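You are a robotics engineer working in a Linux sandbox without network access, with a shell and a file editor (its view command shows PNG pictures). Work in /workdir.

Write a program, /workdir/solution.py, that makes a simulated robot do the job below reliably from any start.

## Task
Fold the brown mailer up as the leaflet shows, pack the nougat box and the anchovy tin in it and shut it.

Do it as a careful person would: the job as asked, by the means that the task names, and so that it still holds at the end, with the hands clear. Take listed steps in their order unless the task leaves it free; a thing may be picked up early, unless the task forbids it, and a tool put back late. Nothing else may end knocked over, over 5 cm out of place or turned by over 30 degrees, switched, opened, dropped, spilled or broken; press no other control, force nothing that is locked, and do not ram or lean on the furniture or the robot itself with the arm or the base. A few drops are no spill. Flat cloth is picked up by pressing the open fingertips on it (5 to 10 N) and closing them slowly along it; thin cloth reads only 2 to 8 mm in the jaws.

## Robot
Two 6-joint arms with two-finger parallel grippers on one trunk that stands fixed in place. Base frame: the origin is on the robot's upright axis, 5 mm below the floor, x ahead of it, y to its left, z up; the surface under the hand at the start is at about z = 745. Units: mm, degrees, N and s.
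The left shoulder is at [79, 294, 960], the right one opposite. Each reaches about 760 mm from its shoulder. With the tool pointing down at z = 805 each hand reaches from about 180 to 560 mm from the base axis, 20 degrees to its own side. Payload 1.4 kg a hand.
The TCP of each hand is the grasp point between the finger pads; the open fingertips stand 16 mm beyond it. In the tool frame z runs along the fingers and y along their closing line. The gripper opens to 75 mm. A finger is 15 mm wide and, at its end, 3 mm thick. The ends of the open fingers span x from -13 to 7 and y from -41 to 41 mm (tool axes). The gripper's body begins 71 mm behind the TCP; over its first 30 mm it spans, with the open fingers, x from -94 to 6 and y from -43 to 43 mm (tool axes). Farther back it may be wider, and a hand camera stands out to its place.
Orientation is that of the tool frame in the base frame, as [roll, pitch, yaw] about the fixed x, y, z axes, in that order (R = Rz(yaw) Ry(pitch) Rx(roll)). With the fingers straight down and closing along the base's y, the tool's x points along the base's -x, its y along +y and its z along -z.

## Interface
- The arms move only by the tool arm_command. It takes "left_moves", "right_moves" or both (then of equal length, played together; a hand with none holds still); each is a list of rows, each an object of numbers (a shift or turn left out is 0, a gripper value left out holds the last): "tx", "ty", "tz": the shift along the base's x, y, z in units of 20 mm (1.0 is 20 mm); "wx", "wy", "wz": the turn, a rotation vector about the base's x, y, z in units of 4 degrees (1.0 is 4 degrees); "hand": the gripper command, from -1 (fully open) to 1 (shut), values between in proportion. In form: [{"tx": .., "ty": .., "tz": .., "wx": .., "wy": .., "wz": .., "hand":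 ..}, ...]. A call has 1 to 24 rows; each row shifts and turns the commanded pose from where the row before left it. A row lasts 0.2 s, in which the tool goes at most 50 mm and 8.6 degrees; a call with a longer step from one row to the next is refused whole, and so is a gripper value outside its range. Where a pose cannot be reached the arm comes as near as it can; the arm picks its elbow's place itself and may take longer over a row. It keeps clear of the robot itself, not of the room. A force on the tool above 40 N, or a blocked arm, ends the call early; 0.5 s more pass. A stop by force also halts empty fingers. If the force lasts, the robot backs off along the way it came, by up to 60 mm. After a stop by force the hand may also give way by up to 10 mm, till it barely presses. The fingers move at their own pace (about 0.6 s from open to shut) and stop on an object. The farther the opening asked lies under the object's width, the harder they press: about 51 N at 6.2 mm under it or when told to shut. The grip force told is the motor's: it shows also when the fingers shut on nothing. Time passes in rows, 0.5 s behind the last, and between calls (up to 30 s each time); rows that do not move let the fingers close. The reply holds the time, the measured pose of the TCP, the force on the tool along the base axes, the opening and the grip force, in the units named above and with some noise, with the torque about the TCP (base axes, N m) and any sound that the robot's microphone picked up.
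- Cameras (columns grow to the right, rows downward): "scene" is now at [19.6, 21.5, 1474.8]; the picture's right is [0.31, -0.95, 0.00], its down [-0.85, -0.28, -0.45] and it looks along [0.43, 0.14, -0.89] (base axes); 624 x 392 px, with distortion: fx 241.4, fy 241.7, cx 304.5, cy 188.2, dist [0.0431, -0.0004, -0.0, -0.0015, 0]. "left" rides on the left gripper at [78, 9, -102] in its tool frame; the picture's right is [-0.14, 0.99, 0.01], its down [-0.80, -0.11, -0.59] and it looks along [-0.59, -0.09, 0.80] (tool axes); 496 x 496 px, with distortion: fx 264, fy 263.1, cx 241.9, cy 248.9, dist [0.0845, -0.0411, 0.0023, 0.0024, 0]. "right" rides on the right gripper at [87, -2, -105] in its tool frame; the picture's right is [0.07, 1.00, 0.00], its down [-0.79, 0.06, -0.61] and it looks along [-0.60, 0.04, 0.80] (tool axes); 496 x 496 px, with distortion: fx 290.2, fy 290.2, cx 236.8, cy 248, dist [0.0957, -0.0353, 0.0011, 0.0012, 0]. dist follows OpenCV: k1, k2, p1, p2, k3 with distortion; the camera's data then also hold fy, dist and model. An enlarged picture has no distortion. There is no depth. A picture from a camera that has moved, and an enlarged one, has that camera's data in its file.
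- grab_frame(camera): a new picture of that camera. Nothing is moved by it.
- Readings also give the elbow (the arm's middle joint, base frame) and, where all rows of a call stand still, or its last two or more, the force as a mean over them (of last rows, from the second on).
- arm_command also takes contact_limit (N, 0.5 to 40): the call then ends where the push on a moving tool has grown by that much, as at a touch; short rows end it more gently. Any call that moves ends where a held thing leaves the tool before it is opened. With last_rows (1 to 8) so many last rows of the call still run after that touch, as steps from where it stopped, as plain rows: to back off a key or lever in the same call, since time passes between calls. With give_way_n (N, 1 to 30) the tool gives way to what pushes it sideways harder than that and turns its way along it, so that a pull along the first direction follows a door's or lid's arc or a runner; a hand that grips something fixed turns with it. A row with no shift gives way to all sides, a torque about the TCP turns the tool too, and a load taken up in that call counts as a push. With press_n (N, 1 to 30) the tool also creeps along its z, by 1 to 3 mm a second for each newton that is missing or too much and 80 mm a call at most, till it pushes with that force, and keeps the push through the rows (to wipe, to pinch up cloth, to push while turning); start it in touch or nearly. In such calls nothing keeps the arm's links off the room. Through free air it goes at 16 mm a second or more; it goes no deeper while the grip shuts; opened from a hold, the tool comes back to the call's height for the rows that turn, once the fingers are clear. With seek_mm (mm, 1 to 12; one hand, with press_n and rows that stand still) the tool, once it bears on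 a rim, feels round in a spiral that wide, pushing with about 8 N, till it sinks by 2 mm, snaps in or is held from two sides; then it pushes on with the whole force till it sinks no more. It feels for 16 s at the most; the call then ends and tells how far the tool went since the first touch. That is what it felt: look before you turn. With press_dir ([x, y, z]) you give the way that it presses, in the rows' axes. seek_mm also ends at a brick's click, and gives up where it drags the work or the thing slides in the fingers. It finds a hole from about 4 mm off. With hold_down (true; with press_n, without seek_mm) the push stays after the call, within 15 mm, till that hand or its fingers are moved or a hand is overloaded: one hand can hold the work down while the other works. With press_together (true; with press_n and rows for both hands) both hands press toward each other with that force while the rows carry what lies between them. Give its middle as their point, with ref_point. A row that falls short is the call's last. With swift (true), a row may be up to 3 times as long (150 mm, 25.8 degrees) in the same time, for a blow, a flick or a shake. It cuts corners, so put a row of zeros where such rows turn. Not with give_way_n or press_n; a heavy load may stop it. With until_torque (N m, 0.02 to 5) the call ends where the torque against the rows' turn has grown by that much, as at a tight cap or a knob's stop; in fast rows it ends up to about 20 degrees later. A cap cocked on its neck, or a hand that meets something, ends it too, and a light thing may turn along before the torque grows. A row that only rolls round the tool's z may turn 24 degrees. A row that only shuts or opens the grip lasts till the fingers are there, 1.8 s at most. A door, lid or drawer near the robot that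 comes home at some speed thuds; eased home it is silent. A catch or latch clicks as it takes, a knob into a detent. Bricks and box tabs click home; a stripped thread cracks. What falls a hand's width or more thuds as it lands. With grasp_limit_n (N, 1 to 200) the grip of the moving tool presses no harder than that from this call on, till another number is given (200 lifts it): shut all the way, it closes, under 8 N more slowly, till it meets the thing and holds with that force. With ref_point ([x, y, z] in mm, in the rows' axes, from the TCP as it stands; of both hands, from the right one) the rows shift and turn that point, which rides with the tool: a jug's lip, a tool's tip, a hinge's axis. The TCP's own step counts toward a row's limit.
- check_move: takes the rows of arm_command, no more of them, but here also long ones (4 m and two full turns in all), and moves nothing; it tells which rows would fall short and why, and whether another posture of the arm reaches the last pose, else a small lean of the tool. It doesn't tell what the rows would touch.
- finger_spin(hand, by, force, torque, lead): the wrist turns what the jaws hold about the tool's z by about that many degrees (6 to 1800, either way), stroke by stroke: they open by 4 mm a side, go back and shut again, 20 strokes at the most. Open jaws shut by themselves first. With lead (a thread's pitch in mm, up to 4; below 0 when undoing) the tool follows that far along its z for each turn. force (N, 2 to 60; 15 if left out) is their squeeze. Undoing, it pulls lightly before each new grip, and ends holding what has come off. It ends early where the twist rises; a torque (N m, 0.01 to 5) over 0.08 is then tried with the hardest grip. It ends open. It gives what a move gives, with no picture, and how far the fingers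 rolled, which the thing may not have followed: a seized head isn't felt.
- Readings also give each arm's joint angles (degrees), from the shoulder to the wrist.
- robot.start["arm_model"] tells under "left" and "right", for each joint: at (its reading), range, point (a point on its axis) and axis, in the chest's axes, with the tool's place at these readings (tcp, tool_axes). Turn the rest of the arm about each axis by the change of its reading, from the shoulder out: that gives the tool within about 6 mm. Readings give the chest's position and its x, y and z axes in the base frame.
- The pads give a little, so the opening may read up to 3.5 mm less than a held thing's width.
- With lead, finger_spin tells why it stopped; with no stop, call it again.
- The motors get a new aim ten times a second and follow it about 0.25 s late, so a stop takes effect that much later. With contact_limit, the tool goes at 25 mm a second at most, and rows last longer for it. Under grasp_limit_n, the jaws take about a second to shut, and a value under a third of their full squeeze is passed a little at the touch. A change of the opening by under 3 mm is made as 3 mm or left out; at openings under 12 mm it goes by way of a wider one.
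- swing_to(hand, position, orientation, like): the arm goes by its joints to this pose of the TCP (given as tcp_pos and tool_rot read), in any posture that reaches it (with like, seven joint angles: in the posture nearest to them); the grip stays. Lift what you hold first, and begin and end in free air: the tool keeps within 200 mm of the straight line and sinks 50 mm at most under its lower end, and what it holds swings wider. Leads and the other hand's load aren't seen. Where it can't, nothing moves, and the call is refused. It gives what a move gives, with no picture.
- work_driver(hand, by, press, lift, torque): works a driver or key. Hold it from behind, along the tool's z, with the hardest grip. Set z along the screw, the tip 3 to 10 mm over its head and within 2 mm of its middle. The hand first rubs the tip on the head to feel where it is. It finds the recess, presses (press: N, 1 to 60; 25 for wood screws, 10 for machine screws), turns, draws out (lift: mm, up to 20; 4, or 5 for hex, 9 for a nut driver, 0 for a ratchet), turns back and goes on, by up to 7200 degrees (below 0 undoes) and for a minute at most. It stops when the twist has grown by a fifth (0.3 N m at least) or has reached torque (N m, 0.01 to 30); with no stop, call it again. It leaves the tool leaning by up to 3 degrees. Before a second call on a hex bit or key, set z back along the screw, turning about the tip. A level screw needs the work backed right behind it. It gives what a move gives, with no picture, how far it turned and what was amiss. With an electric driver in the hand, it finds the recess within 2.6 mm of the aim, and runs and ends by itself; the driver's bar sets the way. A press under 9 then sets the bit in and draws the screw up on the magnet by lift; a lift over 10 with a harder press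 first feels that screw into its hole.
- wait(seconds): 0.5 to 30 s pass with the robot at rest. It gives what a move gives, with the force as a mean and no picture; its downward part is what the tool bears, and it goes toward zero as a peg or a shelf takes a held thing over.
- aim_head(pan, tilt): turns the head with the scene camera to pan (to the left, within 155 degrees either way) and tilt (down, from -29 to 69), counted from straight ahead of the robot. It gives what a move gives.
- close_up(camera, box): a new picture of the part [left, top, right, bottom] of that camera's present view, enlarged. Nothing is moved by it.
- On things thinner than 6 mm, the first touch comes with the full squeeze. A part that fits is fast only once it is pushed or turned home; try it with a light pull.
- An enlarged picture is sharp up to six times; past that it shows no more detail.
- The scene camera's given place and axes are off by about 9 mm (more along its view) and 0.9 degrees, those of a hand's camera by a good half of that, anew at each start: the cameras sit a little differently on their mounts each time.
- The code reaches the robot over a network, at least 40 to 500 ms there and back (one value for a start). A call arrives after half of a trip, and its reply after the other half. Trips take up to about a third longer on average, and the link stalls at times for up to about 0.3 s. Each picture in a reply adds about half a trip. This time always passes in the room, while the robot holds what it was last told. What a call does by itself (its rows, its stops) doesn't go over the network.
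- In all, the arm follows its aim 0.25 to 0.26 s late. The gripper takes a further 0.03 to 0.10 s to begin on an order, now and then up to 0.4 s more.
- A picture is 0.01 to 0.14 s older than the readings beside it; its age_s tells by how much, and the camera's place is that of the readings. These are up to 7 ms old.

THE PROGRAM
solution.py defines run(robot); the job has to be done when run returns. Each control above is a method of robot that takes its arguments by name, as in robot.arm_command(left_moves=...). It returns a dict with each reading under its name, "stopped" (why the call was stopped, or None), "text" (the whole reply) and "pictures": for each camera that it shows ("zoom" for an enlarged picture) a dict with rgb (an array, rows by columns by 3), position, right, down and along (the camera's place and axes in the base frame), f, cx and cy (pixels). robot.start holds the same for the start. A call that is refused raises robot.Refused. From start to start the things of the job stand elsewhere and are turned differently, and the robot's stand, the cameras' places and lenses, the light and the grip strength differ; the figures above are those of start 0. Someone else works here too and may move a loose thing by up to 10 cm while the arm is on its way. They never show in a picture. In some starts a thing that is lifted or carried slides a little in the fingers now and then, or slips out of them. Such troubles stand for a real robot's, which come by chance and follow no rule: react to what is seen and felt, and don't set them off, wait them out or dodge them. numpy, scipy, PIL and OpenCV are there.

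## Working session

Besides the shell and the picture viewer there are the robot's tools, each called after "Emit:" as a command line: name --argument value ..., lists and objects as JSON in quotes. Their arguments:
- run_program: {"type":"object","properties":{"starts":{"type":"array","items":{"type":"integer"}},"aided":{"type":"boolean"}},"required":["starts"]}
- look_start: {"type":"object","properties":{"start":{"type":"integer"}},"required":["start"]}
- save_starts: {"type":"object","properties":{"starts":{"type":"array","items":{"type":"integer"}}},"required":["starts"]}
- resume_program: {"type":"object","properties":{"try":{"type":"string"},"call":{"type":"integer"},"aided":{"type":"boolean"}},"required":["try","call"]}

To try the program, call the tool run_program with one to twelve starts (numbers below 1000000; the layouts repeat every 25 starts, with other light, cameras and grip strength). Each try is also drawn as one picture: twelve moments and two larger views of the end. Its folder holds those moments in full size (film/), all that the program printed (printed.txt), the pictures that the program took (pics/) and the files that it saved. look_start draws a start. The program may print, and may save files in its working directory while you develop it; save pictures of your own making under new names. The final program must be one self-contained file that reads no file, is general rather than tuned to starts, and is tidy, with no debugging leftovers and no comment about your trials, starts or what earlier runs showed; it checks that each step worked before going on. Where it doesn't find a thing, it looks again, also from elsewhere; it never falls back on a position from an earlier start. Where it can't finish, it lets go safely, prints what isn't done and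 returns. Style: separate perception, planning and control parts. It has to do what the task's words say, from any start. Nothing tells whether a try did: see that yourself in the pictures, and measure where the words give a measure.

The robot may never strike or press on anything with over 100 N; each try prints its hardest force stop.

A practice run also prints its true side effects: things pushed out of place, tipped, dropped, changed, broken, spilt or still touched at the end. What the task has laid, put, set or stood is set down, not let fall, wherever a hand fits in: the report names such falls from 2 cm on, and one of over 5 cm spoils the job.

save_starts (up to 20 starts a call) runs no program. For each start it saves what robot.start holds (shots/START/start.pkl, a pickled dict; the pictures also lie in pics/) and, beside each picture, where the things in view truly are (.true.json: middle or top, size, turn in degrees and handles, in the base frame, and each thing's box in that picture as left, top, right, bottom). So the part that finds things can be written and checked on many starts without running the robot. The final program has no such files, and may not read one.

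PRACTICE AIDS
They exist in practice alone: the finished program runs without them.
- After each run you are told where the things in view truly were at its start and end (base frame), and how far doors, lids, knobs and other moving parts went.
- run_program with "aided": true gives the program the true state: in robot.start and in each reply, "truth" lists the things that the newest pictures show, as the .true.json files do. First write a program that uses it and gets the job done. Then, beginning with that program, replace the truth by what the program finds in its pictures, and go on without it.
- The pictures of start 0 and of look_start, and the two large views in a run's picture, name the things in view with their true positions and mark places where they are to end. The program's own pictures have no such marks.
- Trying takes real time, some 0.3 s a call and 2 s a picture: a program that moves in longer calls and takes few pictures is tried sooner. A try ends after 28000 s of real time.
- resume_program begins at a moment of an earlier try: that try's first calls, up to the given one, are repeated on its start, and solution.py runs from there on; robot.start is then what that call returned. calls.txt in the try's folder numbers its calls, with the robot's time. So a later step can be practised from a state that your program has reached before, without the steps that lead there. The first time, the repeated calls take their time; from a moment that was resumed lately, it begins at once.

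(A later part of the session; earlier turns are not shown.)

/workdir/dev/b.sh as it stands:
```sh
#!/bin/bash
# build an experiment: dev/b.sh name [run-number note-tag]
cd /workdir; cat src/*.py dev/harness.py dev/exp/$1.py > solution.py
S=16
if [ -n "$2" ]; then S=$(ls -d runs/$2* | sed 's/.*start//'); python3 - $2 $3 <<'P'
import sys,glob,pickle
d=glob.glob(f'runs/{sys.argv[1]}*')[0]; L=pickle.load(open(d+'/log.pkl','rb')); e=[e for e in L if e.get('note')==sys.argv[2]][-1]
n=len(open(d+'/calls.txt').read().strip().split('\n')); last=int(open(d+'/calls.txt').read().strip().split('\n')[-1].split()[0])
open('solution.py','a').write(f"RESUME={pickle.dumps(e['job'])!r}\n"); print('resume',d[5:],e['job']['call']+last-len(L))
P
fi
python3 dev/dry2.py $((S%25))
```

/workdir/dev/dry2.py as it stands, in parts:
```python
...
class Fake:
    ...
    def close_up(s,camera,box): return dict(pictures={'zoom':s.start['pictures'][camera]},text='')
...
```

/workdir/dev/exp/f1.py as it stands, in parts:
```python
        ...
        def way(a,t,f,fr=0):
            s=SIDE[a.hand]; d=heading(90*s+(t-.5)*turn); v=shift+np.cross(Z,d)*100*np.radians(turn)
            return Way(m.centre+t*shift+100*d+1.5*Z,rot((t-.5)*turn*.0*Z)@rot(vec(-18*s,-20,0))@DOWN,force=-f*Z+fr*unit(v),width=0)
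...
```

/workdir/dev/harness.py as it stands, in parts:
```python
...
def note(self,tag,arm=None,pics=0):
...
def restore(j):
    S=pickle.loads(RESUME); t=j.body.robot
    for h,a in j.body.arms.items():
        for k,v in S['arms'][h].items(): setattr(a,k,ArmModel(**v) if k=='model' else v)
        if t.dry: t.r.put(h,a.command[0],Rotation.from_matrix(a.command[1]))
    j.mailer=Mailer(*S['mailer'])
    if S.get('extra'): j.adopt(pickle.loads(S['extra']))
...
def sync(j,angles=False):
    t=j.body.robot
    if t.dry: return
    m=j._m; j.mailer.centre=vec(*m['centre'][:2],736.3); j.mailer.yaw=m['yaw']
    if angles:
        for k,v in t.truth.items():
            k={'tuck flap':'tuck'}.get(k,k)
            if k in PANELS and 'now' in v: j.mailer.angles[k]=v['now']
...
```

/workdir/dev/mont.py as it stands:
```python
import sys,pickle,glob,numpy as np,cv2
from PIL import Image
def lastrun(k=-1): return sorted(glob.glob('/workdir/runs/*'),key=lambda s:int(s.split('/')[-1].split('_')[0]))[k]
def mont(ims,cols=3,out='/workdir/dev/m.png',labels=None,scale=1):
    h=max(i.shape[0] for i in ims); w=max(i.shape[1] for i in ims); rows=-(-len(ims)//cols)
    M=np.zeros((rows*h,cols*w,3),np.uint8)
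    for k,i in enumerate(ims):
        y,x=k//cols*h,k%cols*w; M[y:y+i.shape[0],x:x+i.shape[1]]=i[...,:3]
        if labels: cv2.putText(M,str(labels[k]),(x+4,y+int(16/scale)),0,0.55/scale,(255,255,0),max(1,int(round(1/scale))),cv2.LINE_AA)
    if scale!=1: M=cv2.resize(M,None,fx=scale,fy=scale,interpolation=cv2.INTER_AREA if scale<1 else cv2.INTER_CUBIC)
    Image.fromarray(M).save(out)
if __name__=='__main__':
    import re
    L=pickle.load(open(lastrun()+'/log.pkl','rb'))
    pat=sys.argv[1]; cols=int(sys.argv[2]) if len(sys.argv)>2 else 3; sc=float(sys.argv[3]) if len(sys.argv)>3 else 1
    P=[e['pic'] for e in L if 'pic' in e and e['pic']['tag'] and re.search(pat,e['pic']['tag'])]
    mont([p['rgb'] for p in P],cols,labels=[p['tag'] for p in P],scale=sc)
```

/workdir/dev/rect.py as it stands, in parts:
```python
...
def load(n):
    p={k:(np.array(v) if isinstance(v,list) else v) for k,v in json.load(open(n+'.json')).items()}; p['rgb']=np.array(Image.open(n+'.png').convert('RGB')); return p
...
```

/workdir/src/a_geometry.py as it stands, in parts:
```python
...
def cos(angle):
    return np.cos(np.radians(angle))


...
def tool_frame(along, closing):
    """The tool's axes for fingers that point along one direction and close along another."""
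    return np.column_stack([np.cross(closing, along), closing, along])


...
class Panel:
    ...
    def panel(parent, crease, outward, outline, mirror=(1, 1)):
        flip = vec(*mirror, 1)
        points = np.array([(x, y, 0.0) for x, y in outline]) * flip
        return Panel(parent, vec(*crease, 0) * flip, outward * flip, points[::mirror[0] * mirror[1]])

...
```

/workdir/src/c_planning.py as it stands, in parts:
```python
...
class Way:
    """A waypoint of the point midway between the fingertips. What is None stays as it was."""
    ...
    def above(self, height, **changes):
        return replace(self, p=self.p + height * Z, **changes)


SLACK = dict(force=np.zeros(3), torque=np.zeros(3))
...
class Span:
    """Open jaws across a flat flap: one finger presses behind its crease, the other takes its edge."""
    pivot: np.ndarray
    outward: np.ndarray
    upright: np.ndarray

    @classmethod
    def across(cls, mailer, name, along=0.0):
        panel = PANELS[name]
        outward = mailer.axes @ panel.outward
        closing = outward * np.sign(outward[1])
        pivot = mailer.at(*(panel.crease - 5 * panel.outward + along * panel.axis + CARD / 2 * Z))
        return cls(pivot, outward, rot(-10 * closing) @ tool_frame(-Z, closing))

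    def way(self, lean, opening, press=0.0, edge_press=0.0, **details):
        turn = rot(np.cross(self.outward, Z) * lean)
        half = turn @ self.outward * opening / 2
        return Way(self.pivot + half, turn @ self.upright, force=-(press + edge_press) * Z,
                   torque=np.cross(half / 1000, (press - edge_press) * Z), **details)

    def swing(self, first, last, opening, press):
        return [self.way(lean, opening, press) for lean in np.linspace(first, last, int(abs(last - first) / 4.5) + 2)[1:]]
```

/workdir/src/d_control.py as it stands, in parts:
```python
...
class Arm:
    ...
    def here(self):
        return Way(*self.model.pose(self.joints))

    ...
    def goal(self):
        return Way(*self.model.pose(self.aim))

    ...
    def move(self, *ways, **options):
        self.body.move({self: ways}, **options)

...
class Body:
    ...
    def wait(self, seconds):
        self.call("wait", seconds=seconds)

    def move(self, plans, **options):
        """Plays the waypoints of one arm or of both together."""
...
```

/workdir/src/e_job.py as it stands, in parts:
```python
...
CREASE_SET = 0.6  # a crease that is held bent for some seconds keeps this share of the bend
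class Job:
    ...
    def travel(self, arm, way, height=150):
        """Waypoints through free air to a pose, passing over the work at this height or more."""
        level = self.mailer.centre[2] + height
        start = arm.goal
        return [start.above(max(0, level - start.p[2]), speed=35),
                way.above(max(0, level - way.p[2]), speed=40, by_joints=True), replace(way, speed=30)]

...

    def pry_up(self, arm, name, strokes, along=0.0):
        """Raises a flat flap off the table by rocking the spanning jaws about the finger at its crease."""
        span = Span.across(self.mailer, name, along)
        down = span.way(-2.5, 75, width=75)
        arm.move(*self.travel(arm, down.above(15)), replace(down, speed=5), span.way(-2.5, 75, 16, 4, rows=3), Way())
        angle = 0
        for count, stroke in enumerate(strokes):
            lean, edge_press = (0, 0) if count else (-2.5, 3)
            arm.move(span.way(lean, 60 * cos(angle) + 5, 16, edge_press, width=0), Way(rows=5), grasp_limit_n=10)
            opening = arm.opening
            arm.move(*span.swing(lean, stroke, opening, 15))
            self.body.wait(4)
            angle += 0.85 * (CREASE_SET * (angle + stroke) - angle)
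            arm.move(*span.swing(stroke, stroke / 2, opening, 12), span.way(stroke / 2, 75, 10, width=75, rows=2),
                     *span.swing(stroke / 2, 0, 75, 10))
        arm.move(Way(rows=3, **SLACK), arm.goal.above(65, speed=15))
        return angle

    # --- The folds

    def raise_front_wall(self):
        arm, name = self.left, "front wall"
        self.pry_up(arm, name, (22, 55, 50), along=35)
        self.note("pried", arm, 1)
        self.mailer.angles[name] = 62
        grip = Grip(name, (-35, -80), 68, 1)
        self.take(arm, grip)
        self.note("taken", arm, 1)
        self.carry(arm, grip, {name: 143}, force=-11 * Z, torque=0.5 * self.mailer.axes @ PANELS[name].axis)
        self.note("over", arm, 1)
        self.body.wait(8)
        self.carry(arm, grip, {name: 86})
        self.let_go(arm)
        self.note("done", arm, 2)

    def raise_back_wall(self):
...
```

Emit:
run_program --starts '[16]' --aided true

```text
start 16: the program ran to its end; ended at 108 s after 44 calls; force stops 0; side effects: none; picture: runs/025_start16/film.png
truly, at the start (base frame, mm): brown mailer middle [385.0, -4.0, 736.0], turned -90.0 degrees; nougat box middle [308.0, -323.0, 743.0], turned 109.0 degrees; brown mailer inside top [389.0, -4.0, 738.0], turned -90.0 degrees; anchovy tin middle [465.0, 285.0, 745.0], turned 5.0 degrees; brown mailer right wall top middle [386.0, -162.0, 736.0], turned to -0.0 degrees (shut 90.0, open 0.0); brown mailer right inner wall middle [386.0, -195.0, 736.0], turned to 0.0 degrees (shut 90.0, open 0.0); brown mailer right outer wall middle [385.0, -128.0, 736.0], turned to -0.0 degrees (shut 90.0, open 0.0); brown mailer right front ear middle [302.0, -118.0, 736.0], turned to -0.0 degrees (shut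 90.0, open 0.0); brown mailer right back ear middle [468.0, -117.0, 736.0], turned to -0.0 degrees (shut 90.0, open 0.0); brown mailer front wall middle [300.0, -5.0, 736.0], turned to 0.0 degrees (shut 90.0, open 0.0); brown mailer back wall middle [469.0, -4.0, 736.0], turned to -0.0 degrees (shut 90.0, open 0.0); brown mailer right lid wing middle [553.0, -108.0, 736.0], turned to 0.0 degrees (shut 90.0, open 0.0); steel barrel middle [381.0, 660.0, 782.0], turned -66.0 degrees; brown mailer lid middle [552.0, -3.0, 736.0], turned to -0.0 degrees (shut 90.0, open 0.0); mailer leaflet middle [501.0, -462.0, 867.0], turned -118.0 degrees; brown mailer left front ear middle [301.0, 109.0, 736.0], turned to -0.0 degrees (shut 90.0, open 0.0)
truly, at the end (base frame, mm): brown mailer middle [389.0, 93.0, 736.0], turned -10.0 degrees; nougat box middle [308.0, -323.0, 743.0], turned 109.0 degrees; brown mailer inside top [390.0, 97.0, 738.0], turned -10.0 degrees; anchovy tin middle [476.0, 449.0, 745.0], turned 0.0 degrees; brown mailer front wall middle [375.0, 10.0, 737.0], turned to 2.5 degrees (shut 90.0, open 0.0); brown mailer left front ear middle [263.0, 30.0, 737.0], turned to 0.0 degrees (shut 90.0, open 0.0); brown mailer left outer wall middle [267.0, 113.0, 736.0], turned to 0.0 degrees (shut 90.0, open 0.0); brown mailer left wall top middle [234.0, 119.0, 736.0], turned to 0.0 degrees (shut 90.0, open 0.0); brown mailer right front ear middle [488.0, -8.0, 737.0], turned to 0.0 degrees (shut 90.0, open 0.0); brown mailer back wall middle [403.0, 176.0, 736.0], turned to -0.2 degrees (shut 90.0, open 0.0); brown mailer left inner wall middle [201.0, 124.0, 736.0], turned to -0.0 degrees (shut 90.0, open 0.0); brown mailer left back ear middle [291.0,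 193.0, 736.0], turned to 0.0 degrees (shut 90.0, open 0.0); brown mailer right outer wall middle [512.0, 72.0, 736.0], turned to 0.0 degrees (shut 90.0, open 0.0); brown mailer right wall top middle [545.0, 66.0, 736.0], turned to 0.0 degrees (shut 90.0, open 0.0); brown mailer right back ear middle [515.0, 156.0, 736.0], turned to 0.1 degrees (shut 90.0, open 0.0); brown mailer right inner wall middle [578.0, 61.0, 736.0], turned to 0.0 degrees (shut 90.0, open 0.0)
truly, parts that move: brown mailer right wall top turns from 90 (shut) to 0 (open) degrees: -0 at the start, -0 to -0 on the way, 0 at the end; brown mailer right inner wall turns from 90 (shut) to 0 (open) degrees: 0 at the start, 0 to 0 on the way, 0 at the end; brown mailer right outer wall turns from 90 (shut) to 0 (open) degrees: -0 at the start, -0 to 0.1 on the way, 0 at the end; brown mailer right front ear turns from 90 (shut) to 0 (open) degrees: -0 at the start, -0 to -0 on the way, 0 at the end; brown mailer right back ear turns from 90 (shut) to 0 (open) degrees: -0 at the start, -0 to 0.1 on the way, 0.1 at the end; brown mailer front wall turns from 90 (shut) to 0 (open) degrees: 0 at the start, 0 to 2.6 on the way, 2.5 at the end; brown mailer back wall turns from 90 (shut) to 0 (open) degrees: -0 at the start, -0.3 to -0 on the way, -0.2 at the end; brown mailer right lid wing turns from 90 (shut) to 0 (open) degrees: 0 at the start, 0 to 0 on the way, 0 at the end
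```

```bash
cd /workdir; cat $(ls -d runs/*|tail -1)/out.txt | cut -c1-200
```

```text
tin0 #4 t7 l e[-3.2 -1.9 1.1][-0.1 0.3 -0.3] F[0. 0. 0.] w75.0 | [385.0, -4.0, 736.0] -90.0 
{'name': 'anchovy tin', 'centre': [465.0, 285.0, 745.0], 'size': [105.0, 49.0, 21.0], 'yaw': 5.0, 'tilt': 0, 'foot_top_z': [735.0, 756.0]}
tin #6 t12 l e[-1.1 -1.5 -0.1][0.  0.1 -0.2] F[0. 0. 0.] w49.0
drag #9 t28 l e[-9.8 2.4 -1.3][0.5 1.7 -0.4] F[-4.4 1. -7. ] w0.0
drag #9 t28 r e[13.7 5.2 1.1][0.8 -2.9 -0.6] F[3.2 3.2 -7. ] w0.0
dragged #10 t30 l e[11. -2.8 5.3][-1.1 -2.6 0.1] F[0. 0. 0.] w0.0 | [375.0, 35.0, 736.0] -57.0 
drag #14 t40 l e[-10.6  4.3 -1.3][0.8 1.5 0.3] F[-4.4 0.9 -7. ] w0.0
drag #14 t40 r e[11.1 6.1 1. ][1. -2.9 -0. ] F[3.5 2.8 -7. ] w0.0
dragged #15 t41 l e[11.5 -1.1 5. ][-0.5 -2.8 0.2] F[0. 0. 0.] w0.0 | [376.0, 79.0, 736.0] -25.0 
drag #19 t50 l e[-8.5 4.7 -1.4][1.1 1.5 0.1] F[-4.5 0.5 -7. ] w0.0
drag #19 t50 r e[6.9 1.3 1. ][0.2 -1.7 -0.3] F[4.3 1.2 -7. ] w0.0
dragged #20 t52 l e[14.1 0.6 5. ][-0.3 -2.8 0.4] F[0. 0. 0.] w0.0 | [393.0, 92.0, 736.0] -10.0 
station #23 t56 l e[1.2 -1.4 3.6][0.1 -0.2 0.3] F[0. 0. 0.] w0.0 | [393.0, 92.0, 736.0] -10.0 
pried #42 t103 l e[2.2 -0.8 0.1][-0.7 -0.5 0.3] F[0. 0. 0.] w75.0 | [389.0, 93.0, 736.0] -10.0 fw=2
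EXC Trouble('the jaws missed the front wall') ['go:j.raise_front_wall(); sync(j)', 'raise_front_wall:self.take(arm, grip)', 'take:raise Trouble(f"the jaws missed the {grip.panel}")']
```

```bash
cd /workdir; cat > dev/calls.py <<'E'
import sys,glob,pickle,numpy as np
d=glob.glob(f'/workdir/runs/{sys.argv[1]}*')[0]; L=pickle.load(open(d+'/log.pkl','rb'))
for i in range(int(sys.argv[3])-1,min(len(L),int(sys.argv[4]))):
    e=L[i]; h=sys.argv[2]
    if h+'_tcp_pos' in e: print(i+1,e['call'][:4],len(e['kw'].get(h+'_moves',[])),e['time_s'],*[e[h+k] for k in('_tcp_pos','_tool_rot','_ft_force','_torque','_grip_width','_grip_force')])
E
python3 dev/calls.py 025 left 24 34; python3 dev/calls.py 024 left 26 34; python3 dev/mont.py 'station' 3 1
```

```text
28 arm_ 24 61.6 [336.6, 6.8, 753.6] [177.2, 8.9, 165.9] [0.2, 2.2, 22.9] [-0.19, 0.12, -0.17] 74.2 0.1
29 arm_ 1 62.4 [336.7, 7.0, 753.5] [177.3, 8.9, 165.9] [0.0, 1.8, 23.0] [-0.16, 0.11, -0.04] 74.2 0.1
30 arm_ 6 64.2 [339.0, 11.9, 754.4] [177.1, 9.2, 165.9] [-0.2, -1.9, 16.7] [0.49, 0.01, 0.09] 61.3 8.7
31 arm_ 6 66.9 [342.2, 29.2, 758.9] [-159.3, 9.9, 170.5] [1.5, -2.2, 7.4] [0.05, 0.02, 0.03] 36.7 0.0
32 wait 0 71.5 [339.2, 37.7, 752.9] [-161.0, 9.6, 170.2] [-1.0, 0.1, 6.1] [-0.06, -0.06, 0.01] 0.0 12.9
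33 arm_ 8 73.7 [334.7, -1.5, 757.9] [-177.5, 8.3, 166.9] [-3.3, 1.6, 12.1] [0.31, -0.05, 0.02] 74.8 0.1
34 arm_ 6 75.7 [336.9, 9.4, 756.2] [-178.7, 9.0, 166.8] [-0.6, -2.9, 15.1] [0.35, 0.02, -0.01] 46.2 0.0
26 arm_ 24 62.3 [348.2, 9.7, 753.7] [177.2, 9.1, 165.9] [-0.2, 2.1, 21.5] [-0.19, 0.15, -0.18] 74.2 0.0
27 arm_ 1 63.1 [348.2, 9.7, 753.6] [177.3, 9.1, 165.9] [0.0, 2.0, 22.0] [-0.15, 0.15, -0.12] 74.2 0.2
28 arm_ 6 64.9 [350.3, 14.8, 754.1] [177.3, 9.6, 166.1] [1.6, -3.8, 16.8] [0.63, 0.01, 0.03] 59.4 11.5
29 arm_ 6 66.7 [352.6, 25.7, 763.2] [-158.9, 10.6, 170.6] [0.3, -4.1, 10.8] [0.51, -0.03, 0.06] 58.8 7.4
31 wait 0 71.4 [352.7, 25.7, 763.4] [-158.3, 10.5, 170.7] [1.6, -4.1, 11.1] [0.49, 0.04, 0.05] 58.5 6.4
32 arm_ 8 73.6 [349.3, 5.4, 757.5] [-178.4, 9.2, 166.7] [-3.1, 2.4, 11.2] [0.29, -0.02, -0.07] 74.5 0.0
33 arm_ 6 75.3 [351.3, 13.3, 756.4] [-179.3, 9.9, 166.7] [0.9, -2.6, 13.1] [0.41, -0.04, 0.02] 55.2 12.5
34 arm_ 13 78.5 [356.8, 42.1, 766.8] [-125.4, 7.6, 176.2] [0.5, -3.9, 15.8] [0.25, 0.13, 0.04] 54.6 8.9
```

View /workdir/dev/m.png

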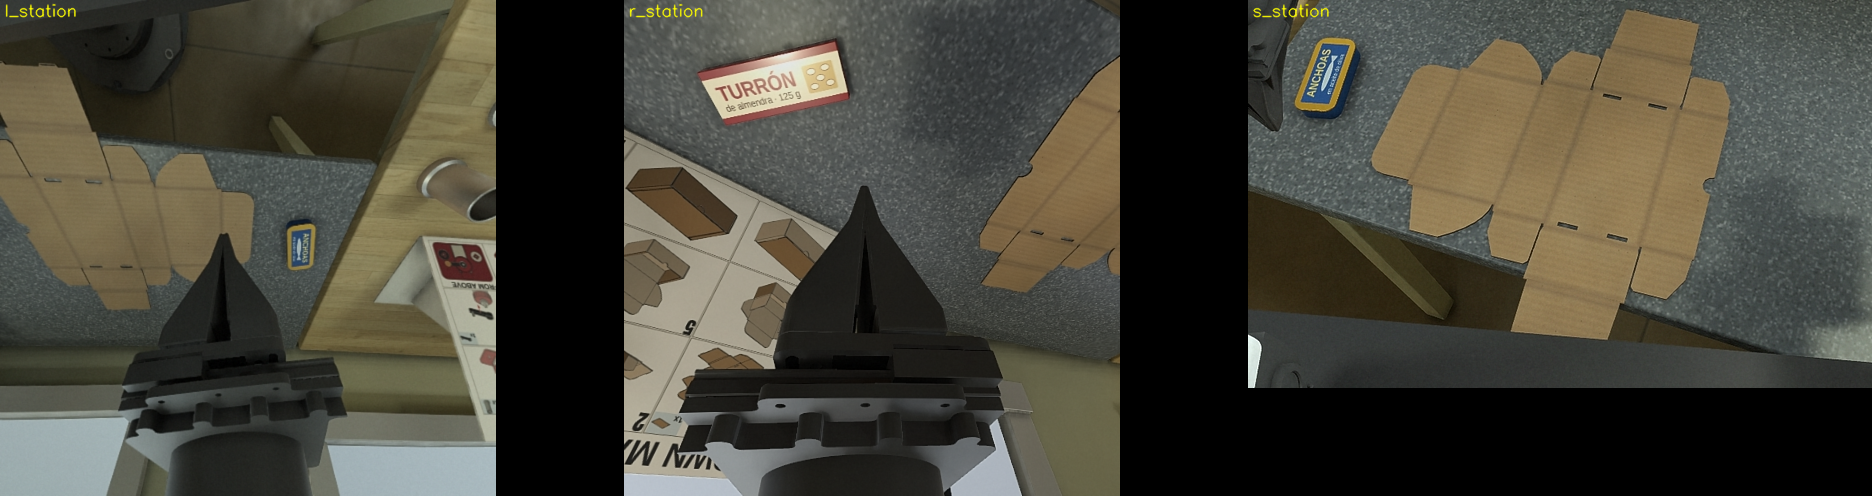

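```bash
cd /workdir; cat > dev/exp/f2.py <<'E'
def go(j):
    restore(j); b=j.body; L,R=j.left,j.right; arm=L
    for name,along in (('front wall',35),('tuck',0),('front wall',-35),('tuck',30)):
      for lean,fa,fb,g in ((-2.5,16,3,10),(-4,16,5,10),(-4,16,5,14),(-3.5,12,3,7),(-5,16,8,14),(-2.5,8,2,5)):
        span=Span.across(j.mailer,name,along); down=span.way(lean,75,width=75)
        arm.move(*j.travel(arm,down.above(12),12),replace(down,speed=5),span.way(lean,75,fa,fb,rows=2),Way()); e0=arm.here.p-arm.goal.p
        arm.move(span.way(lean,64 if name!='tuck' else 58,fa,fb,width=0),Way(rows=6),grasp_limit_n=g); w=arm.opening; h=arm.here
        zb=(h.p+h.R[:,1]*w/2*np.sign(span.outward[1]))[2]; za=2*h.p[2]-zb
        arm.move(*span.swing(lean,18,w,fa)); w2=arm.opening
        arm.move(*span.swing(18,lean,w,fa),span.way(lean,w,fa,fb),Way(rows=8))
        print(name,along,(lean,fa,fb,g),'e0',e0,'w',w,w2,'zA %.1f zB %.1f'%(za,zb))
        arm.move(Way(width=75,rows=2,**SLACK),arm.goal.above(15))
        j.body.robot.truth={}
        if fb==8:
            so=sys.stdout; sys.stdout=open('/dev/null','w'); j.note('x',L,1); sys.stdout=so; sync(j)
E
dev/b.sh f2 025 station
```

```text
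resume 025_start16 23
dry done
```

Emit:
resume_program --try "025_start16" --call 23 --aided true

```text
start 16: the program ran to its end; ended at 334 s after 124 calls; force stops 0; side effects: none; picture: runs/026_start16/film.png
truly, at the start (base frame, mm): brown mailer middle [385.0, -4.0, 736.0], turned -90.0 degrees; nougat box middle [308.0, -323.0, 743.0], turned 109.0 degrees; brown mailer inside top [389.0, -4.0, 738.0], turned -90.0 degrees; anchovy tin middle [465.0, 285.0, 745.0], turned 5.0 degrees; brown mailer right wall top middle [386.0, -162.0, 736.0], turned to -0.0 degrees (shut 90.0, open 0.0); brown mailer right inner wall middle [386.0, -195.0, 736.0], turned to 0.0 degrees (shut 90.0, open 0.0); brown mailer right outer wall middle [385.0, -128.0, 736.0], turned to -0.0 degrees (shut 90.0, open 0.0); brown mailer right front ear middle [302.0, -118.0, 736.0], turned to -0.0 degrees (shut 90.0, open 0.0); brown mailer right back ear middle [468.0, -117.0, 736.0], turned to -0.0 degrees (shut 90.0, open 0.0); brown mailer front wall middle [300.0, -5.0, 736.0], turned to 0.0 degrees (shut 90.0, open 0.0); brown mailer back wall middle [469.0, -4.0, 736.0], turned to -0.0 degrees (shut 90.0, open 0.0); brown mailer right lid wing middle [553.0, -108.0, 736.0], turned to 0.0 degrees (shut 90.0, open 0.0); steel barrel middle [381.0, 660.0, 782.0], turned -66.0 degrees; brown mailer lid middle [552.0, -3.0, 736.0], turned to -0.0 degrees (shut 90.0, open 0.0); mailer leaflet middle [501.0, -462.0, 867.0], turned -118.0 degrees; brown mailer left front ear middle [301.0, 109.0, 736.0], turned to -0.0 degrees (shut 90.0, open 0.0)
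truly, at the end (base frame, mm): brown mailer middle [396.0, 135.0, 736.0], turned -7.0 degrees; nougat box middle [308.0, -323.0, 743.0], turned 109.0 degrees; brown mailer inside top [397.0, 139.0, 738.0], turned -7.0 degrees; anchovy tin middle [476.0, 449.0, 745.0], turned 0.0 degrees; brown mailer tuck flap middle [426.0, 380.0, 738.0], turned to 4.5 degrees (shut 90.0, open 0.0); brown mailer lid middle [416.0, 302.0, 736.0], turned to -0.6 degrees (shut 90.0, open 0.0); brown mailer right lid wing middle [520.0, 289.0, 736.0], turned to 0.1 degrees (shut 90.0, open 0.0); brown mailer back wall middle [406.0, 219.0, 737.0], turned to -0.0 degrees (shut 90.0, open 0.0); brown mailer left lid wing middle [313.0, 314.0, 737.0], turned to 0.2 degrees (shut 90.0, open 0.0); brown mailer right back ear middle [519.0, 204.0, 737.0], turned to 0.1 degrees (shut 90.0, open 0.0); brown mailer left back ear middle [293.0, 231.0, 737.0], turned to 0.1 degrees (shut 90.0, open 0.0); brown mailer right outer wall middle [519.0, 120.0, 736.0], turned to 0.0 degrees (shut 90.0, open 0.0); brown mailer right wall top middle [553.0, 116.0, 736.0], turned to 0.0 degrees (shut 90.0, open 0.0); brown mailer left outer wall middle [273.0, 150.0, 736.0], turned to 0.0 degrees (shut 90.0, open 0.0); brown mailer right inner wall middle [586.0, 112.0, 736.0], turned to -0.0 degrees (shut 90.0, open 0.0); brown mailer left wall top middle [240.0, 154.0, 736.0], turned to -0.0 degrees (shut 90.0, open 0.0)
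truly, parts that move: brown mailer right wall top turns from 90 (shut) to 0 (open) degrees: -0 at the start, -0 to -0 on the way, 0 at the end; brown mailer right inner wall turns from 90 (shut) to 0 (open) degrees: 0 at the start, 0 to 0 on the way, -0 at the end; brown mailer right outer wall turns from 90 (shut) to 0 (open) degrees: -0 at the start, -0 to 0.5 on the way, 0 at the end; brown mailer right front ear turns from 90 (shut) to 0 (open) degrees: -0 at the start, -0 to 0.6 on the way, 0.5 at the end; brown mailer right back ear turns from 90 (shut) to 0 (open) degrees: -0 at the start, -0 to 0.1 on the way, 0.1 at the end; brown mailer front wall turns from 90 (shut) to 0 (open) degrees: 0 at the start, 0 to 20.1 on the way, 4.2 at the end; brown mailer back wall turns from 90 (shut) to 0 (open) degrees: -0 at the start, -0.9 to -0 on the way, -0 at the end; brown mailer right lid wing turns from 90 (shut) to 0 (open) degrees: 0 at the start, 0 to 0.1 on the way, 0.1 at the end
```

```bash
cd /workdir; cat $(ls -d runs/*|tail -1)/out.txt | cut -c1-200
```

```text
front wall 35 (-2.5, 16, 3, 10) e0 [-5.9 -1.5 -0.3] w 62.7 57.4 zA 737.6 zB 735.5
front wall 35 (-4, 16, 5, 10) e0 [-0.5 -1.2  3.4] w 49.6 23.8 zA 737.4 zB 737.4
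front wall 35 (-4, 16, 5, 14) e0 [-0.2  1.4  4. ] w 37.5 11.5 zA 737.5 zB 737.5
front wall 35 (-3.5, 12, 3, 7) e0 [-2.3 -1.4  3.8] w 44.5 12.3 zA 737.9 zB 738.1
front wall 35 (-5, 16, 8, 14) e0 [-6.9  1.5  3. ] w 46.8 14.6 zA 737.4 zB 737.4
front wall 35 (-2.5, 8, 2, 5) e0 [-3.6  0.5  1.7] w 62.7 36.1 zA 738.8 zB 736.9
tuck 0 (-2.5, 16, 3, 10) e0 [-6.1  0.6 -3.3] w 48.4 23.0 zA 734.0 zB 732.3
tuck 0 (-4, 16, 5, 10) e0 [-5.8  0.3 -1.7] w 62.2 36.7 zA 734.0 zB 732.2
tuck 0 (-4, 16, 5, 14) e0 [-6.6 -3.   0.8] w 50.7 18.2 zA 734.4 zB 734.7
tuck 0 (-3.5, 12, 3, 7) e0 [-4.2  0.7  1. ] w 47.6 18.2 zA 735.0 zB 735.2
tuck 0 (-5, 16, 8, 14) e0 [-6.3  2.3 -0.5] w 46.8 11.2 zA 734.0 zB 734.2
tuck 0 (-2.5, 8, 2, 5) e0 [-6.4  2.2 -2.3] w 53.5 34.2 zA 735.0 zB 733.7
front wall -35 (-2.5, 16, 3, 10) e0 [-5.9 -2.8 -1.9] w 49.0 47.9 zA 736.0 zB 733.7
front wall -35 (-4, 16, 5, 10) e0 [-3.8  0.6 -1.1] w 65.8 53.5 zA 736.2 zB 733.7
front wall -35 (-4, 16, 5, 14) e0 [-0.   1.7  2.4] w 47.0 17.9 zA 736.3 zB 736.1
front wall -35 (-3.5, 12, 3, 7) e0 [-4.5 -0.3  2.4] w 48.2 22.1 zA 737.2 zB 737.1
front wall -35 (-5, 16, 8, 14) e0 [-2.9 -2.6  2.1] w 47.6 18.8 zA 735.8 zB 735.5
front wall -35 (-2.5, 8, 2, 5) e0 [-4.7 -2.  -0.1] w 64.1 50.7 zA 737.8 zB 735.7
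tuck 30 (-2.5, 16, 3, 10) e0 [-7.4  2.  -3.8] w 45.9 19.9 zA 733.9 zB 732.1
tuck 30 (-4, 16, 5, 10) e0 [-4.9  1.7 -2.4] w 63.8 51.0 zA 733.6 zB 732.1
tuck 30 (-4, 16, 5, 14) e0 [-3.8 -2.   0.3] w 45.9 2.2 zA 734.3 zB 734.5
tuck 30 (-3.5, 12, 3, 7) e0 [-2.4  0.3  0.7] w 47.6 15.4 zA 734.8 zB 735.0
tuck 30 (-5, 16, 8, 14) e0 [-5.5  1.7  0.3] w 50.4 18.2 zA 733.8 zB 734.0
tuck 30 (-2.5, 8, 2, 5) e0 [-5.5  0.7 -2.7] w 57.1 40.0 zA 734.4 zB 732.7
```

```bash
cd /workdir; cat > dev/exp/f2.py <<'E'
def go(j):
    restore(j); b=j.body; L,R=j.left,j.right; arm=L; t=b.robot
    def look(tag,name):
        t.truth={}; t.tag=tag; t.close_up(camera='left',box=[120,130,360,260]); t.tag=None; t.grab_frame(camera='left')
        if t.dry: return 0
        j._m=t.truth['brown mailer']; return t.truth.get(name if name!='tuck' else 'tuck flap',{}).get('now')
    k=0
    for lean,fa,fb,g in ((-3,16,3,10),(-3,22,3,10),(-3,16,3,7),(-3,22,4,14),(-3,16,3,10),(-3,22,3,7)):
      for name,along in (('front wall',35),('tuck',0)):
        span=Span.across(j.mailer,name,along); down=span.way(lean,75,width=75); k+=1
        def tips():
            h=arm.here; w=arm.opening; o=h.R[:,1]*w/2*np.sign(span.outward[1]); A,B=h.p-o-span.pivot,h.p+o-span.pivot
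            return 'w%.1f A(%.1f %.1f) B(%.1f %.1f) g%.0f'%(w,A@span.outward-5,A[2],B@span.outward-5,B[2],b.readings['left_grip_force'])
        arm.move(*j.travel(arm,down.above(12),12),Way(),replace(down,speed=4),span.way(lean,75,fa,fb,rows=3),Way()); s=tips()
        arm.move(span.way(lean,66 if name!='tuck' else 60,fa,fb,width=0),Way(rows=4),grasp_limit_n=g); s+=' | '+tips(); b.wait(1); s+=' | '+tips(); w=arm.opening
        a0=look(f'z{k}',name); c0=None if t.dry else j._m['centre']-j.mailer.centre
        arm.move(*span.swing(lean,12,w,fa)); s+=' | '+tips(); a=look(None,name)
        print(k,name[0],(fa,fb,g),s,a0,a,c0)
        arm.move(*span.swing(12,lean,w,fa),span.way(lean,w,fa,fb),Way(rows=12))
        arm.move(span.way(lean,72,fa,0,width=72,rows=2),Way(rows=2),Way(rows=4,**SLACK),arm.goal.above(15,speed=5)); look(None,name); sync(j)
E
dev/b.sh f2 025 station
```

```text
resume 025_start16 23
dry done
```

Emit:
resume_program --try "025_start16" --call 23 --aided true

```text
start 16: the program ran to its end; ended at 264 s after 144 calls; force stops 0; side effects: none; picture: runs/027_start16/film.png
truly, at the start (base frame, mm): brown mailer middle [385.0, -4.0, 736.0], turned -90.0 degrees; nougat box middle [308.0, -323.0, 743.0], turned 109.0 degrees; brown mailer inside top [389.0, -4.0, 738.0], turned -90.0 degrees; anchovy tin middle [465.0, 285.0, 745.0], turned 5.0 degrees; brown mailer right wall top middle [386.0, -162.0, 736.0], turned to -0.0 degrees (shut 90.0, open 0.0); brown mailer right inner wall middle [386.0, -195.0, 736.0], turned to 0.0 degrees (shut 90.0, open 0.0); brown mailer right outer wall middle [385.0, -128.0, 736.0], turned to -0.0 degrees (shut 90.0, open 0.0); brown mailer right front ear middle [302.0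, -118.0, 736.0], turned to -0.0 degrees (shut 90.0, open 0.0); brown mailer right back ear middle [468.0, -117.0, 736.0], turned to -0.0 degrees (shut 90.0, open 0.0); brown mailer front wall middle [300.0, -5.0, 736.0], turned to 0.0 degrees (shut 90.0, open 0.0); brown mailer back wall middle [469.0, -4.0, 736.0], turned to -0.0 degrees (shut 90.0, open 0.0); brown mailer right lid wing middle [553.0, -108.0, 736.0], turned to 0.0 degrees (shut 90.0, open 0.0); steel barrel middle [381.0, 660.0, 782.0], turned -66.0 degrees; brown mailer lid middle [552.0, -3.0, 736.0], turned to -0.0 degrees (shut 90.0, open 0.0); mailer leaflet middle [501.0, -462.0, 867.0], turned -118.0 degrees; brown mailer left front ear middle [301.0, 109.0, 736.0], turned to -0.0 degrees (shut 90.0, open 0.0)
truly, at the end (base frame, mm): brown mailer middle [395.0, 93.0, 736.0], turned -8.0 degrees; nougat box middle [308.0, -323.0, 743.0], turned 109.0 degrees; brown mailer inside top [395.0, 97.0, 738.0], turned -8.0 degrees; anchovy tin middle [476.0, 449.0, 745.0], turned 0.0 degrees; brown mailer tuck flap middle [430.0, 337.0, 737.0], turned to 2.0 degrees (shut 90.0, open 0.0); brown mailer lid middle [419.0, 258.0, 736.0], turned to -0.0 degrees (shut 90.0, open 0.0); brown mailer left lid wing middle [315.0, 274.0, 736.0], turned to 0.1 degrees (shut 90.0, open 0.0); brown mailer right lid wing middle [522.0, 244.0, 736.0], turned to 0.0 degrees (shut 90.0, open 0.0); brown mailer back wall middle [407.0, 176.0, 736.0], turned to -0.0 degrees (shut 90.0, open 0.0); brown mailer left back ear middle [294.0, 191.0, 736.0], turned to 0.0 degrees (shut 90.0, open 0.0); brown mailer right back ear middle [519.0, 159.0, 736.0], turned to 0.1 degrees (shut 90.0, open 0.0); brown mailer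 left outer wall middle [272.0, 110.0, 736.0], turned to 0.0 degrees (shut 90.0, open 0.0); brown mailer right outer wall middle [517.0, 75.0, 736.0], turned to 0.0 degrees (shut 90.0, open 0.0); brown mailer left wall top middle [238.0, 115.0, 736.0], turned to 0.0 degrees (shut 90.0, open 0.0); brown mailer right wall top middle [551.0, 70.0, 736.0], turned to 0.0 degrees (shut 90.0, open 0.0); brown mailer left inner wall middle [205.0, 120.0, 736.0], turned to -0.0 degrees (shut 90.0, open 0.0)
truly, parts that move: brown mailer right wall top turns from 90 (shut) to 0 (open) degrees: -0 at the start, -0 to -0 on the way, 0 at the end; brown mailer right inner wall turns from 90 (shut) to 0 (open) degrees: 0 at the start, 0 to 0 on the way, -0 at the end; brown mailer right outer wall turns from 90 (shut) to 0 (open) degrees: -0 at the start, -0 to 0.1 on the way, 0 at the end; brown mailer right front ear turns from 90 (shut) to 0 (open) degrees: -0 at the start, -0 to -0 on the way, 0 at the end; brown mailer right back ear turns from 90 (shut) to 0 (open) degrees: -0 at the start, -0 to 0.1 on the way, 0.1 at the end; brown mailer front wall turns from 90 (shut) to 0 (open) degrees: 0 at the start, 0 to 16.6 on the way, 1.7 at the end; brown mailer back wall turns from 90 (shut) to 0 (open) degrees: -0 at the start, -0.1 to -0 on the way, -0 at the end; brown mailer right lid wing turns from 90 (shut) to 0 (open) degrees: 0 at the start, 0 to 0 on the way, 0 at the end
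```

```bash
cd /workdir; cat $(ls -d runs/*|tail -1)/out.txt | cut -c1-220; python3 dev/mont.py '^z' 4 1
```

```text
1 f (16, 3, 10) w74.2 A(-2.2 -0.9) B(72.0 -3.3) g0 | w63.0 A(-1.0 -0.2) B(62.0 -2.3) g9 | w63.0 A(-1.0 -0.2) B(62.0 -2.3) g9 | w62.4 A(-2.5 -0.3) B(58.6 12.5) g6 0.0 15.2 [-1.  -2.  -0.3]
2 t (16, 3, 10) w74.5 A(-3.1 -4.2) B(71.4 -6.5) g0 | w57.1 A(0.7 -4.0) B(57.7 -5.8) g9 | w57.1 A(0.7 -4.1) B(57.8 -5.7) g10 | w56.6 A(-0.9 -2.9) B(54.5 8.7) g7 0.0 15.3 [ 1.   4.  -0.3]
3 f (22, 3, 10) w74.5 A(-1.5 -1.6) B(72.9 -3.8) g0 | w60.8 A(0.5 -0.9) B(61.3 -2.6) g13 | w60.8 A(0.5 -0.9) B(61.3 -2.6) g13 | w60.2 A(-1.9 -0.9) B(56.9 12.0) g10 0.4 15.6 [ 0.  -2.  -0.3]
4 t (22, 3, 10) w74.5 A(-5.0 -5.7) B(69.5 -7.9) g0 | w59.6 A(-1.2 -4.5) B(58.3 -6.2) g11 | w59.6 A(-1.2 -4.5) B(58.4 -6.2) g11 | w59.1 A(-2.9 -3.2) B(55.1 8.1) g8 0.0 15.1 [ 1.   5.  -0.3]
5 f (16, 3, 7) w74.2 A(-2.0 -0.8) B(72.1 -3.2) g0 | w62.2 A(-0.4 -0.5) B(61.7 -2.6) g6 | w62.2 A(-0.4 -0.5) B(61.7 -2.6) g6 | w51.0 A(1.7 -0.4) B(51.5 10.9) g0 0.5 0.0 [-1.  -2.  -0.3]
6 t (16, 3, 7) w74.5 A(-1.4 -4.5) B(73.1 -6.6) g0 | w59.1 A(1.0 -3.9) B(60.1 -5.7) g4 | w54.9 A(2.3 -4.0) B(57.2 -5.5) g9 | w54.3 A(1.0 -2.9) B(54.1 8.3) g6 0.5 15.1 [ 1.   4.  -0.3]
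7 f (22, 4, 14) w74.2 A(-1.9 -2.2) B(72.3 -4.5) g0 | w63.3 A(-1.4 -1.0) B(61.9 -3.0) g12 | w63.3 A(-1.4 -1.0) B(61.9 -3.0) g13 | w63.0 A(-3.3 -0.9) B(58.3 12.3) g10 0.2 15.7 [ 0.  -2.  -0.3]
8 t (22, 4, 14) w74.5 A(-3.1 -6.1) B(71.3 -8.1) g0 | w58.5 A(-0.3 -4.5) B(58.2 -6.2) g8 | w58.0 A(-0.1 -4.6) B(57.9 -6.3) g14 | w57.4 A(-1.7 -3.3) B(54.5 8.6) g11 0.6 16.0 [ 1.   4.  -0.3]
9 f (16, 3, 10) w74.5 A(-1.6 -0.6) B(72.8 -3.1) g0 | w61.0 A(1.0 -0.4) B(62.0 -2.4) g10 | w61.0 A(1.0 -0.4) B(62.0 -2.4) g9 | w60.5 A(-0.8 -0.3) B(58.4 12.2) g6 1.0 15.9 [ 0.  -3.  -0.3]
10 t (16, 3, 10) w74.5 A(-2.9 -4.0) B(71.5 -6.5) g0 | w57.1 A(2.0 -4.0) B(59.0 -5.7) g3 | w56.0 A(2.3 -4.0) B(58.3 -5.7) g9 | w55.4 A(0.6 -2.5) B(54.9 8.9) g6 1.2 16.4 [ 1.   4.  -0.3]
11 f (22, 3, 7) w74.5 A(-2.2 -2.2) B(72.2 -4.5) g0 | w61.6 A(-0.8 -0.9) B(60.7 -2.9) g14 | w59.4 A(0.9 -1.1) B(60.3 -2.7) g10 | w59.1 A(-1.5 -1.1) B(56.3 11.3) g8 1.6 16.6 [ 0.  -1.  -0.3]
12 t (22, 3, 7) w74.5 A(-2.6 -5.5) B(71.8 -7.4) g0 | w60.5 A(-0.5 -4.6) B(60.0 -6.2) g4 | w58.0 A(0.2 -4.6) B(58.2 -6.2) g9 | w57.4 A(-1.5 -3.3) B(54.7 8.0) g6 1.5 16.8 [ 1.   4.  -0.3]
```

View /workdir/dev/m.png

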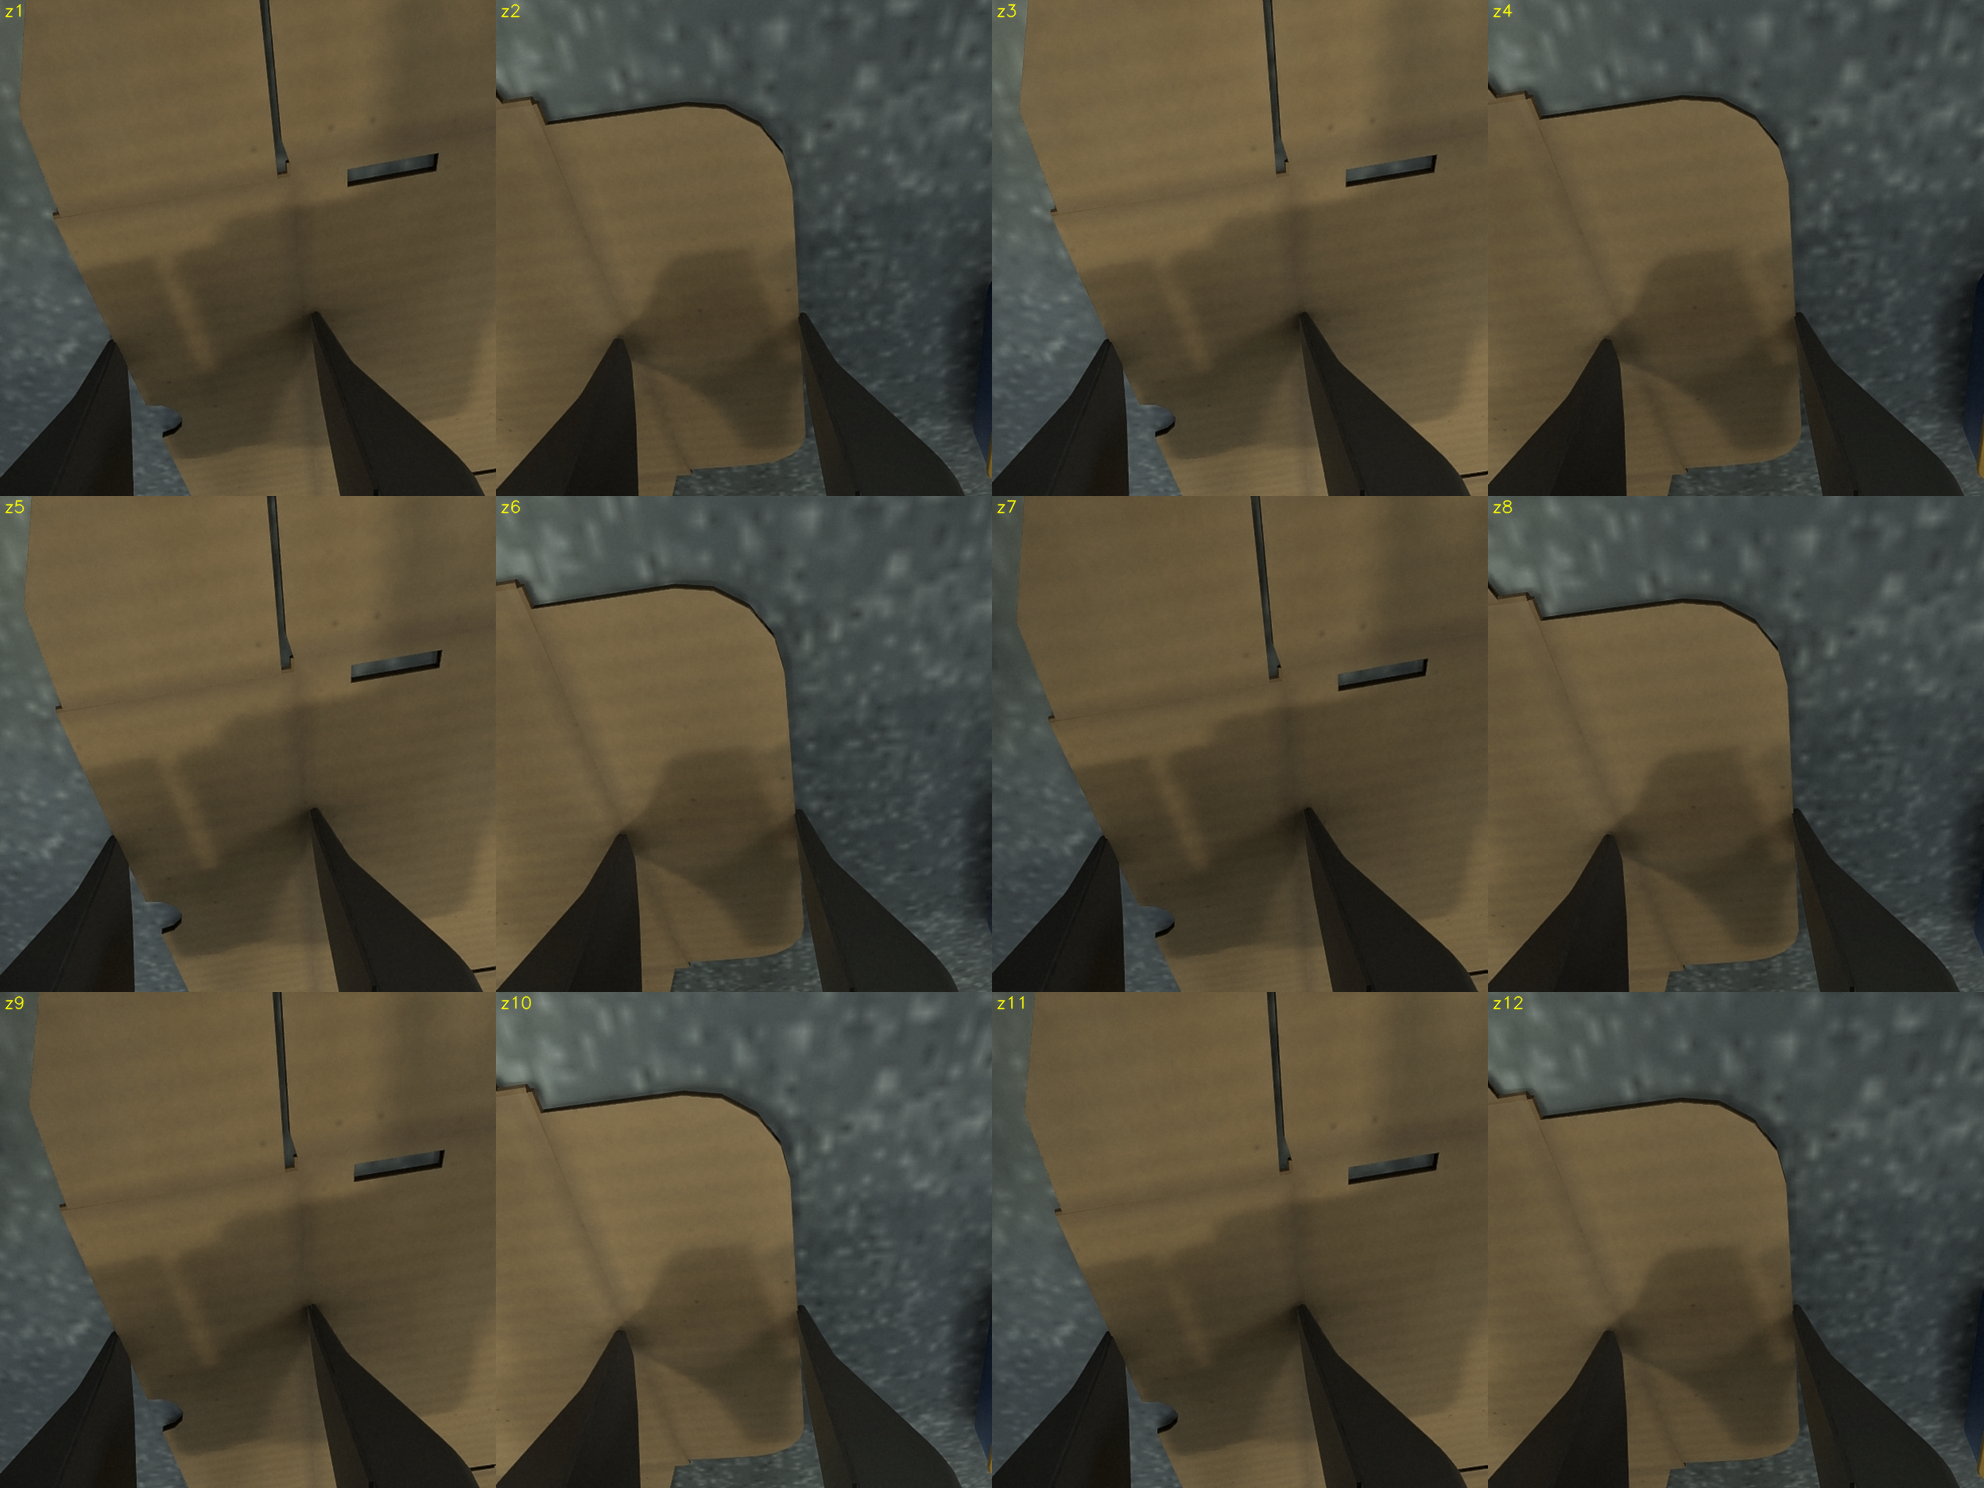

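```bash
cd /workdir; python3 - <<'E'
s=open('src/e_job.py').read()
a=s.index("    def pry_up"); b=s.index("    # --- The folds")
s=s[:a]+'''    def pry_up(self, arm, name, strokes, along=0.0):
        """Raises a flat flap off the table by rocking the spanning jaws about the finger at its crease."""
        span = Span.across(self.mailer, name, along)
        down = span.way(-3, 75, width=75)
        arm.move(*self.travel(arm, down.above(12)), Way(), replace(down, speed=4), span.way(-3, 75, 21, 3.5, rows=3), Way())
        angle = 0
        for count, stroke in enumerate(strokes):
            lean, press, edge_press = (0, 17, 0) if count else (-3, 21, 3.5)
            arm.move(span.way(lean, span.depth * cos(angle) + 4, press, edge_press, width=0), Way(rows=7),
                     grasp_limit_n=11 if count else 14)
            opening = arm.opening
            arm.move(*span.swing(lean, stroke, opening, 17))
            self.body.wait(4)
            self.note(f"stroke {opening}", arm)
            angle += 0.85 * (CREASE_SET * (angle + stroke) - angle)
            arm.move(*span.swing(stroke, stroke / 2, opening, 14), span.way(stroke / 2, 75, 12, width=75, rows=2),
                     *span.swing(stroke / 2, 0, 75, 12))
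        arm.move(Way(rows=3, **SLACK), arm.goal.above(8, speed=4), arm.goal.above(65, speed=20))
        return angle

'''+s[b:]
s=s.replace("(22, 55, 50)","(20, 55, 55)")
open('src/e_job.py','w').write(s)
s=open('src/c_planning.py').read()
s=s.replace("    upright: np.ndarray\n","    upright: np.ndarray\n    depth: float\n").replace("@ tool_frame(-Z, closing))","@ tool_frame(-Z, closing), max((panel.outline - panel.crease) @ panel.outward))")
open('src/c_planning.py','w').write(s)
E
cat > dev/exp/f3.py <<'E'
def go(j):
    restore(j); b=j.body; L,R=j.left,j.right
    j.raise_front_wall(); sync(j)
    j.raise_back_wall()
    b.wait(30); j.note('later',L,3)
E
dev/b.sh f3 025 station
```

```text
resume 025_start16 23
dry done
```

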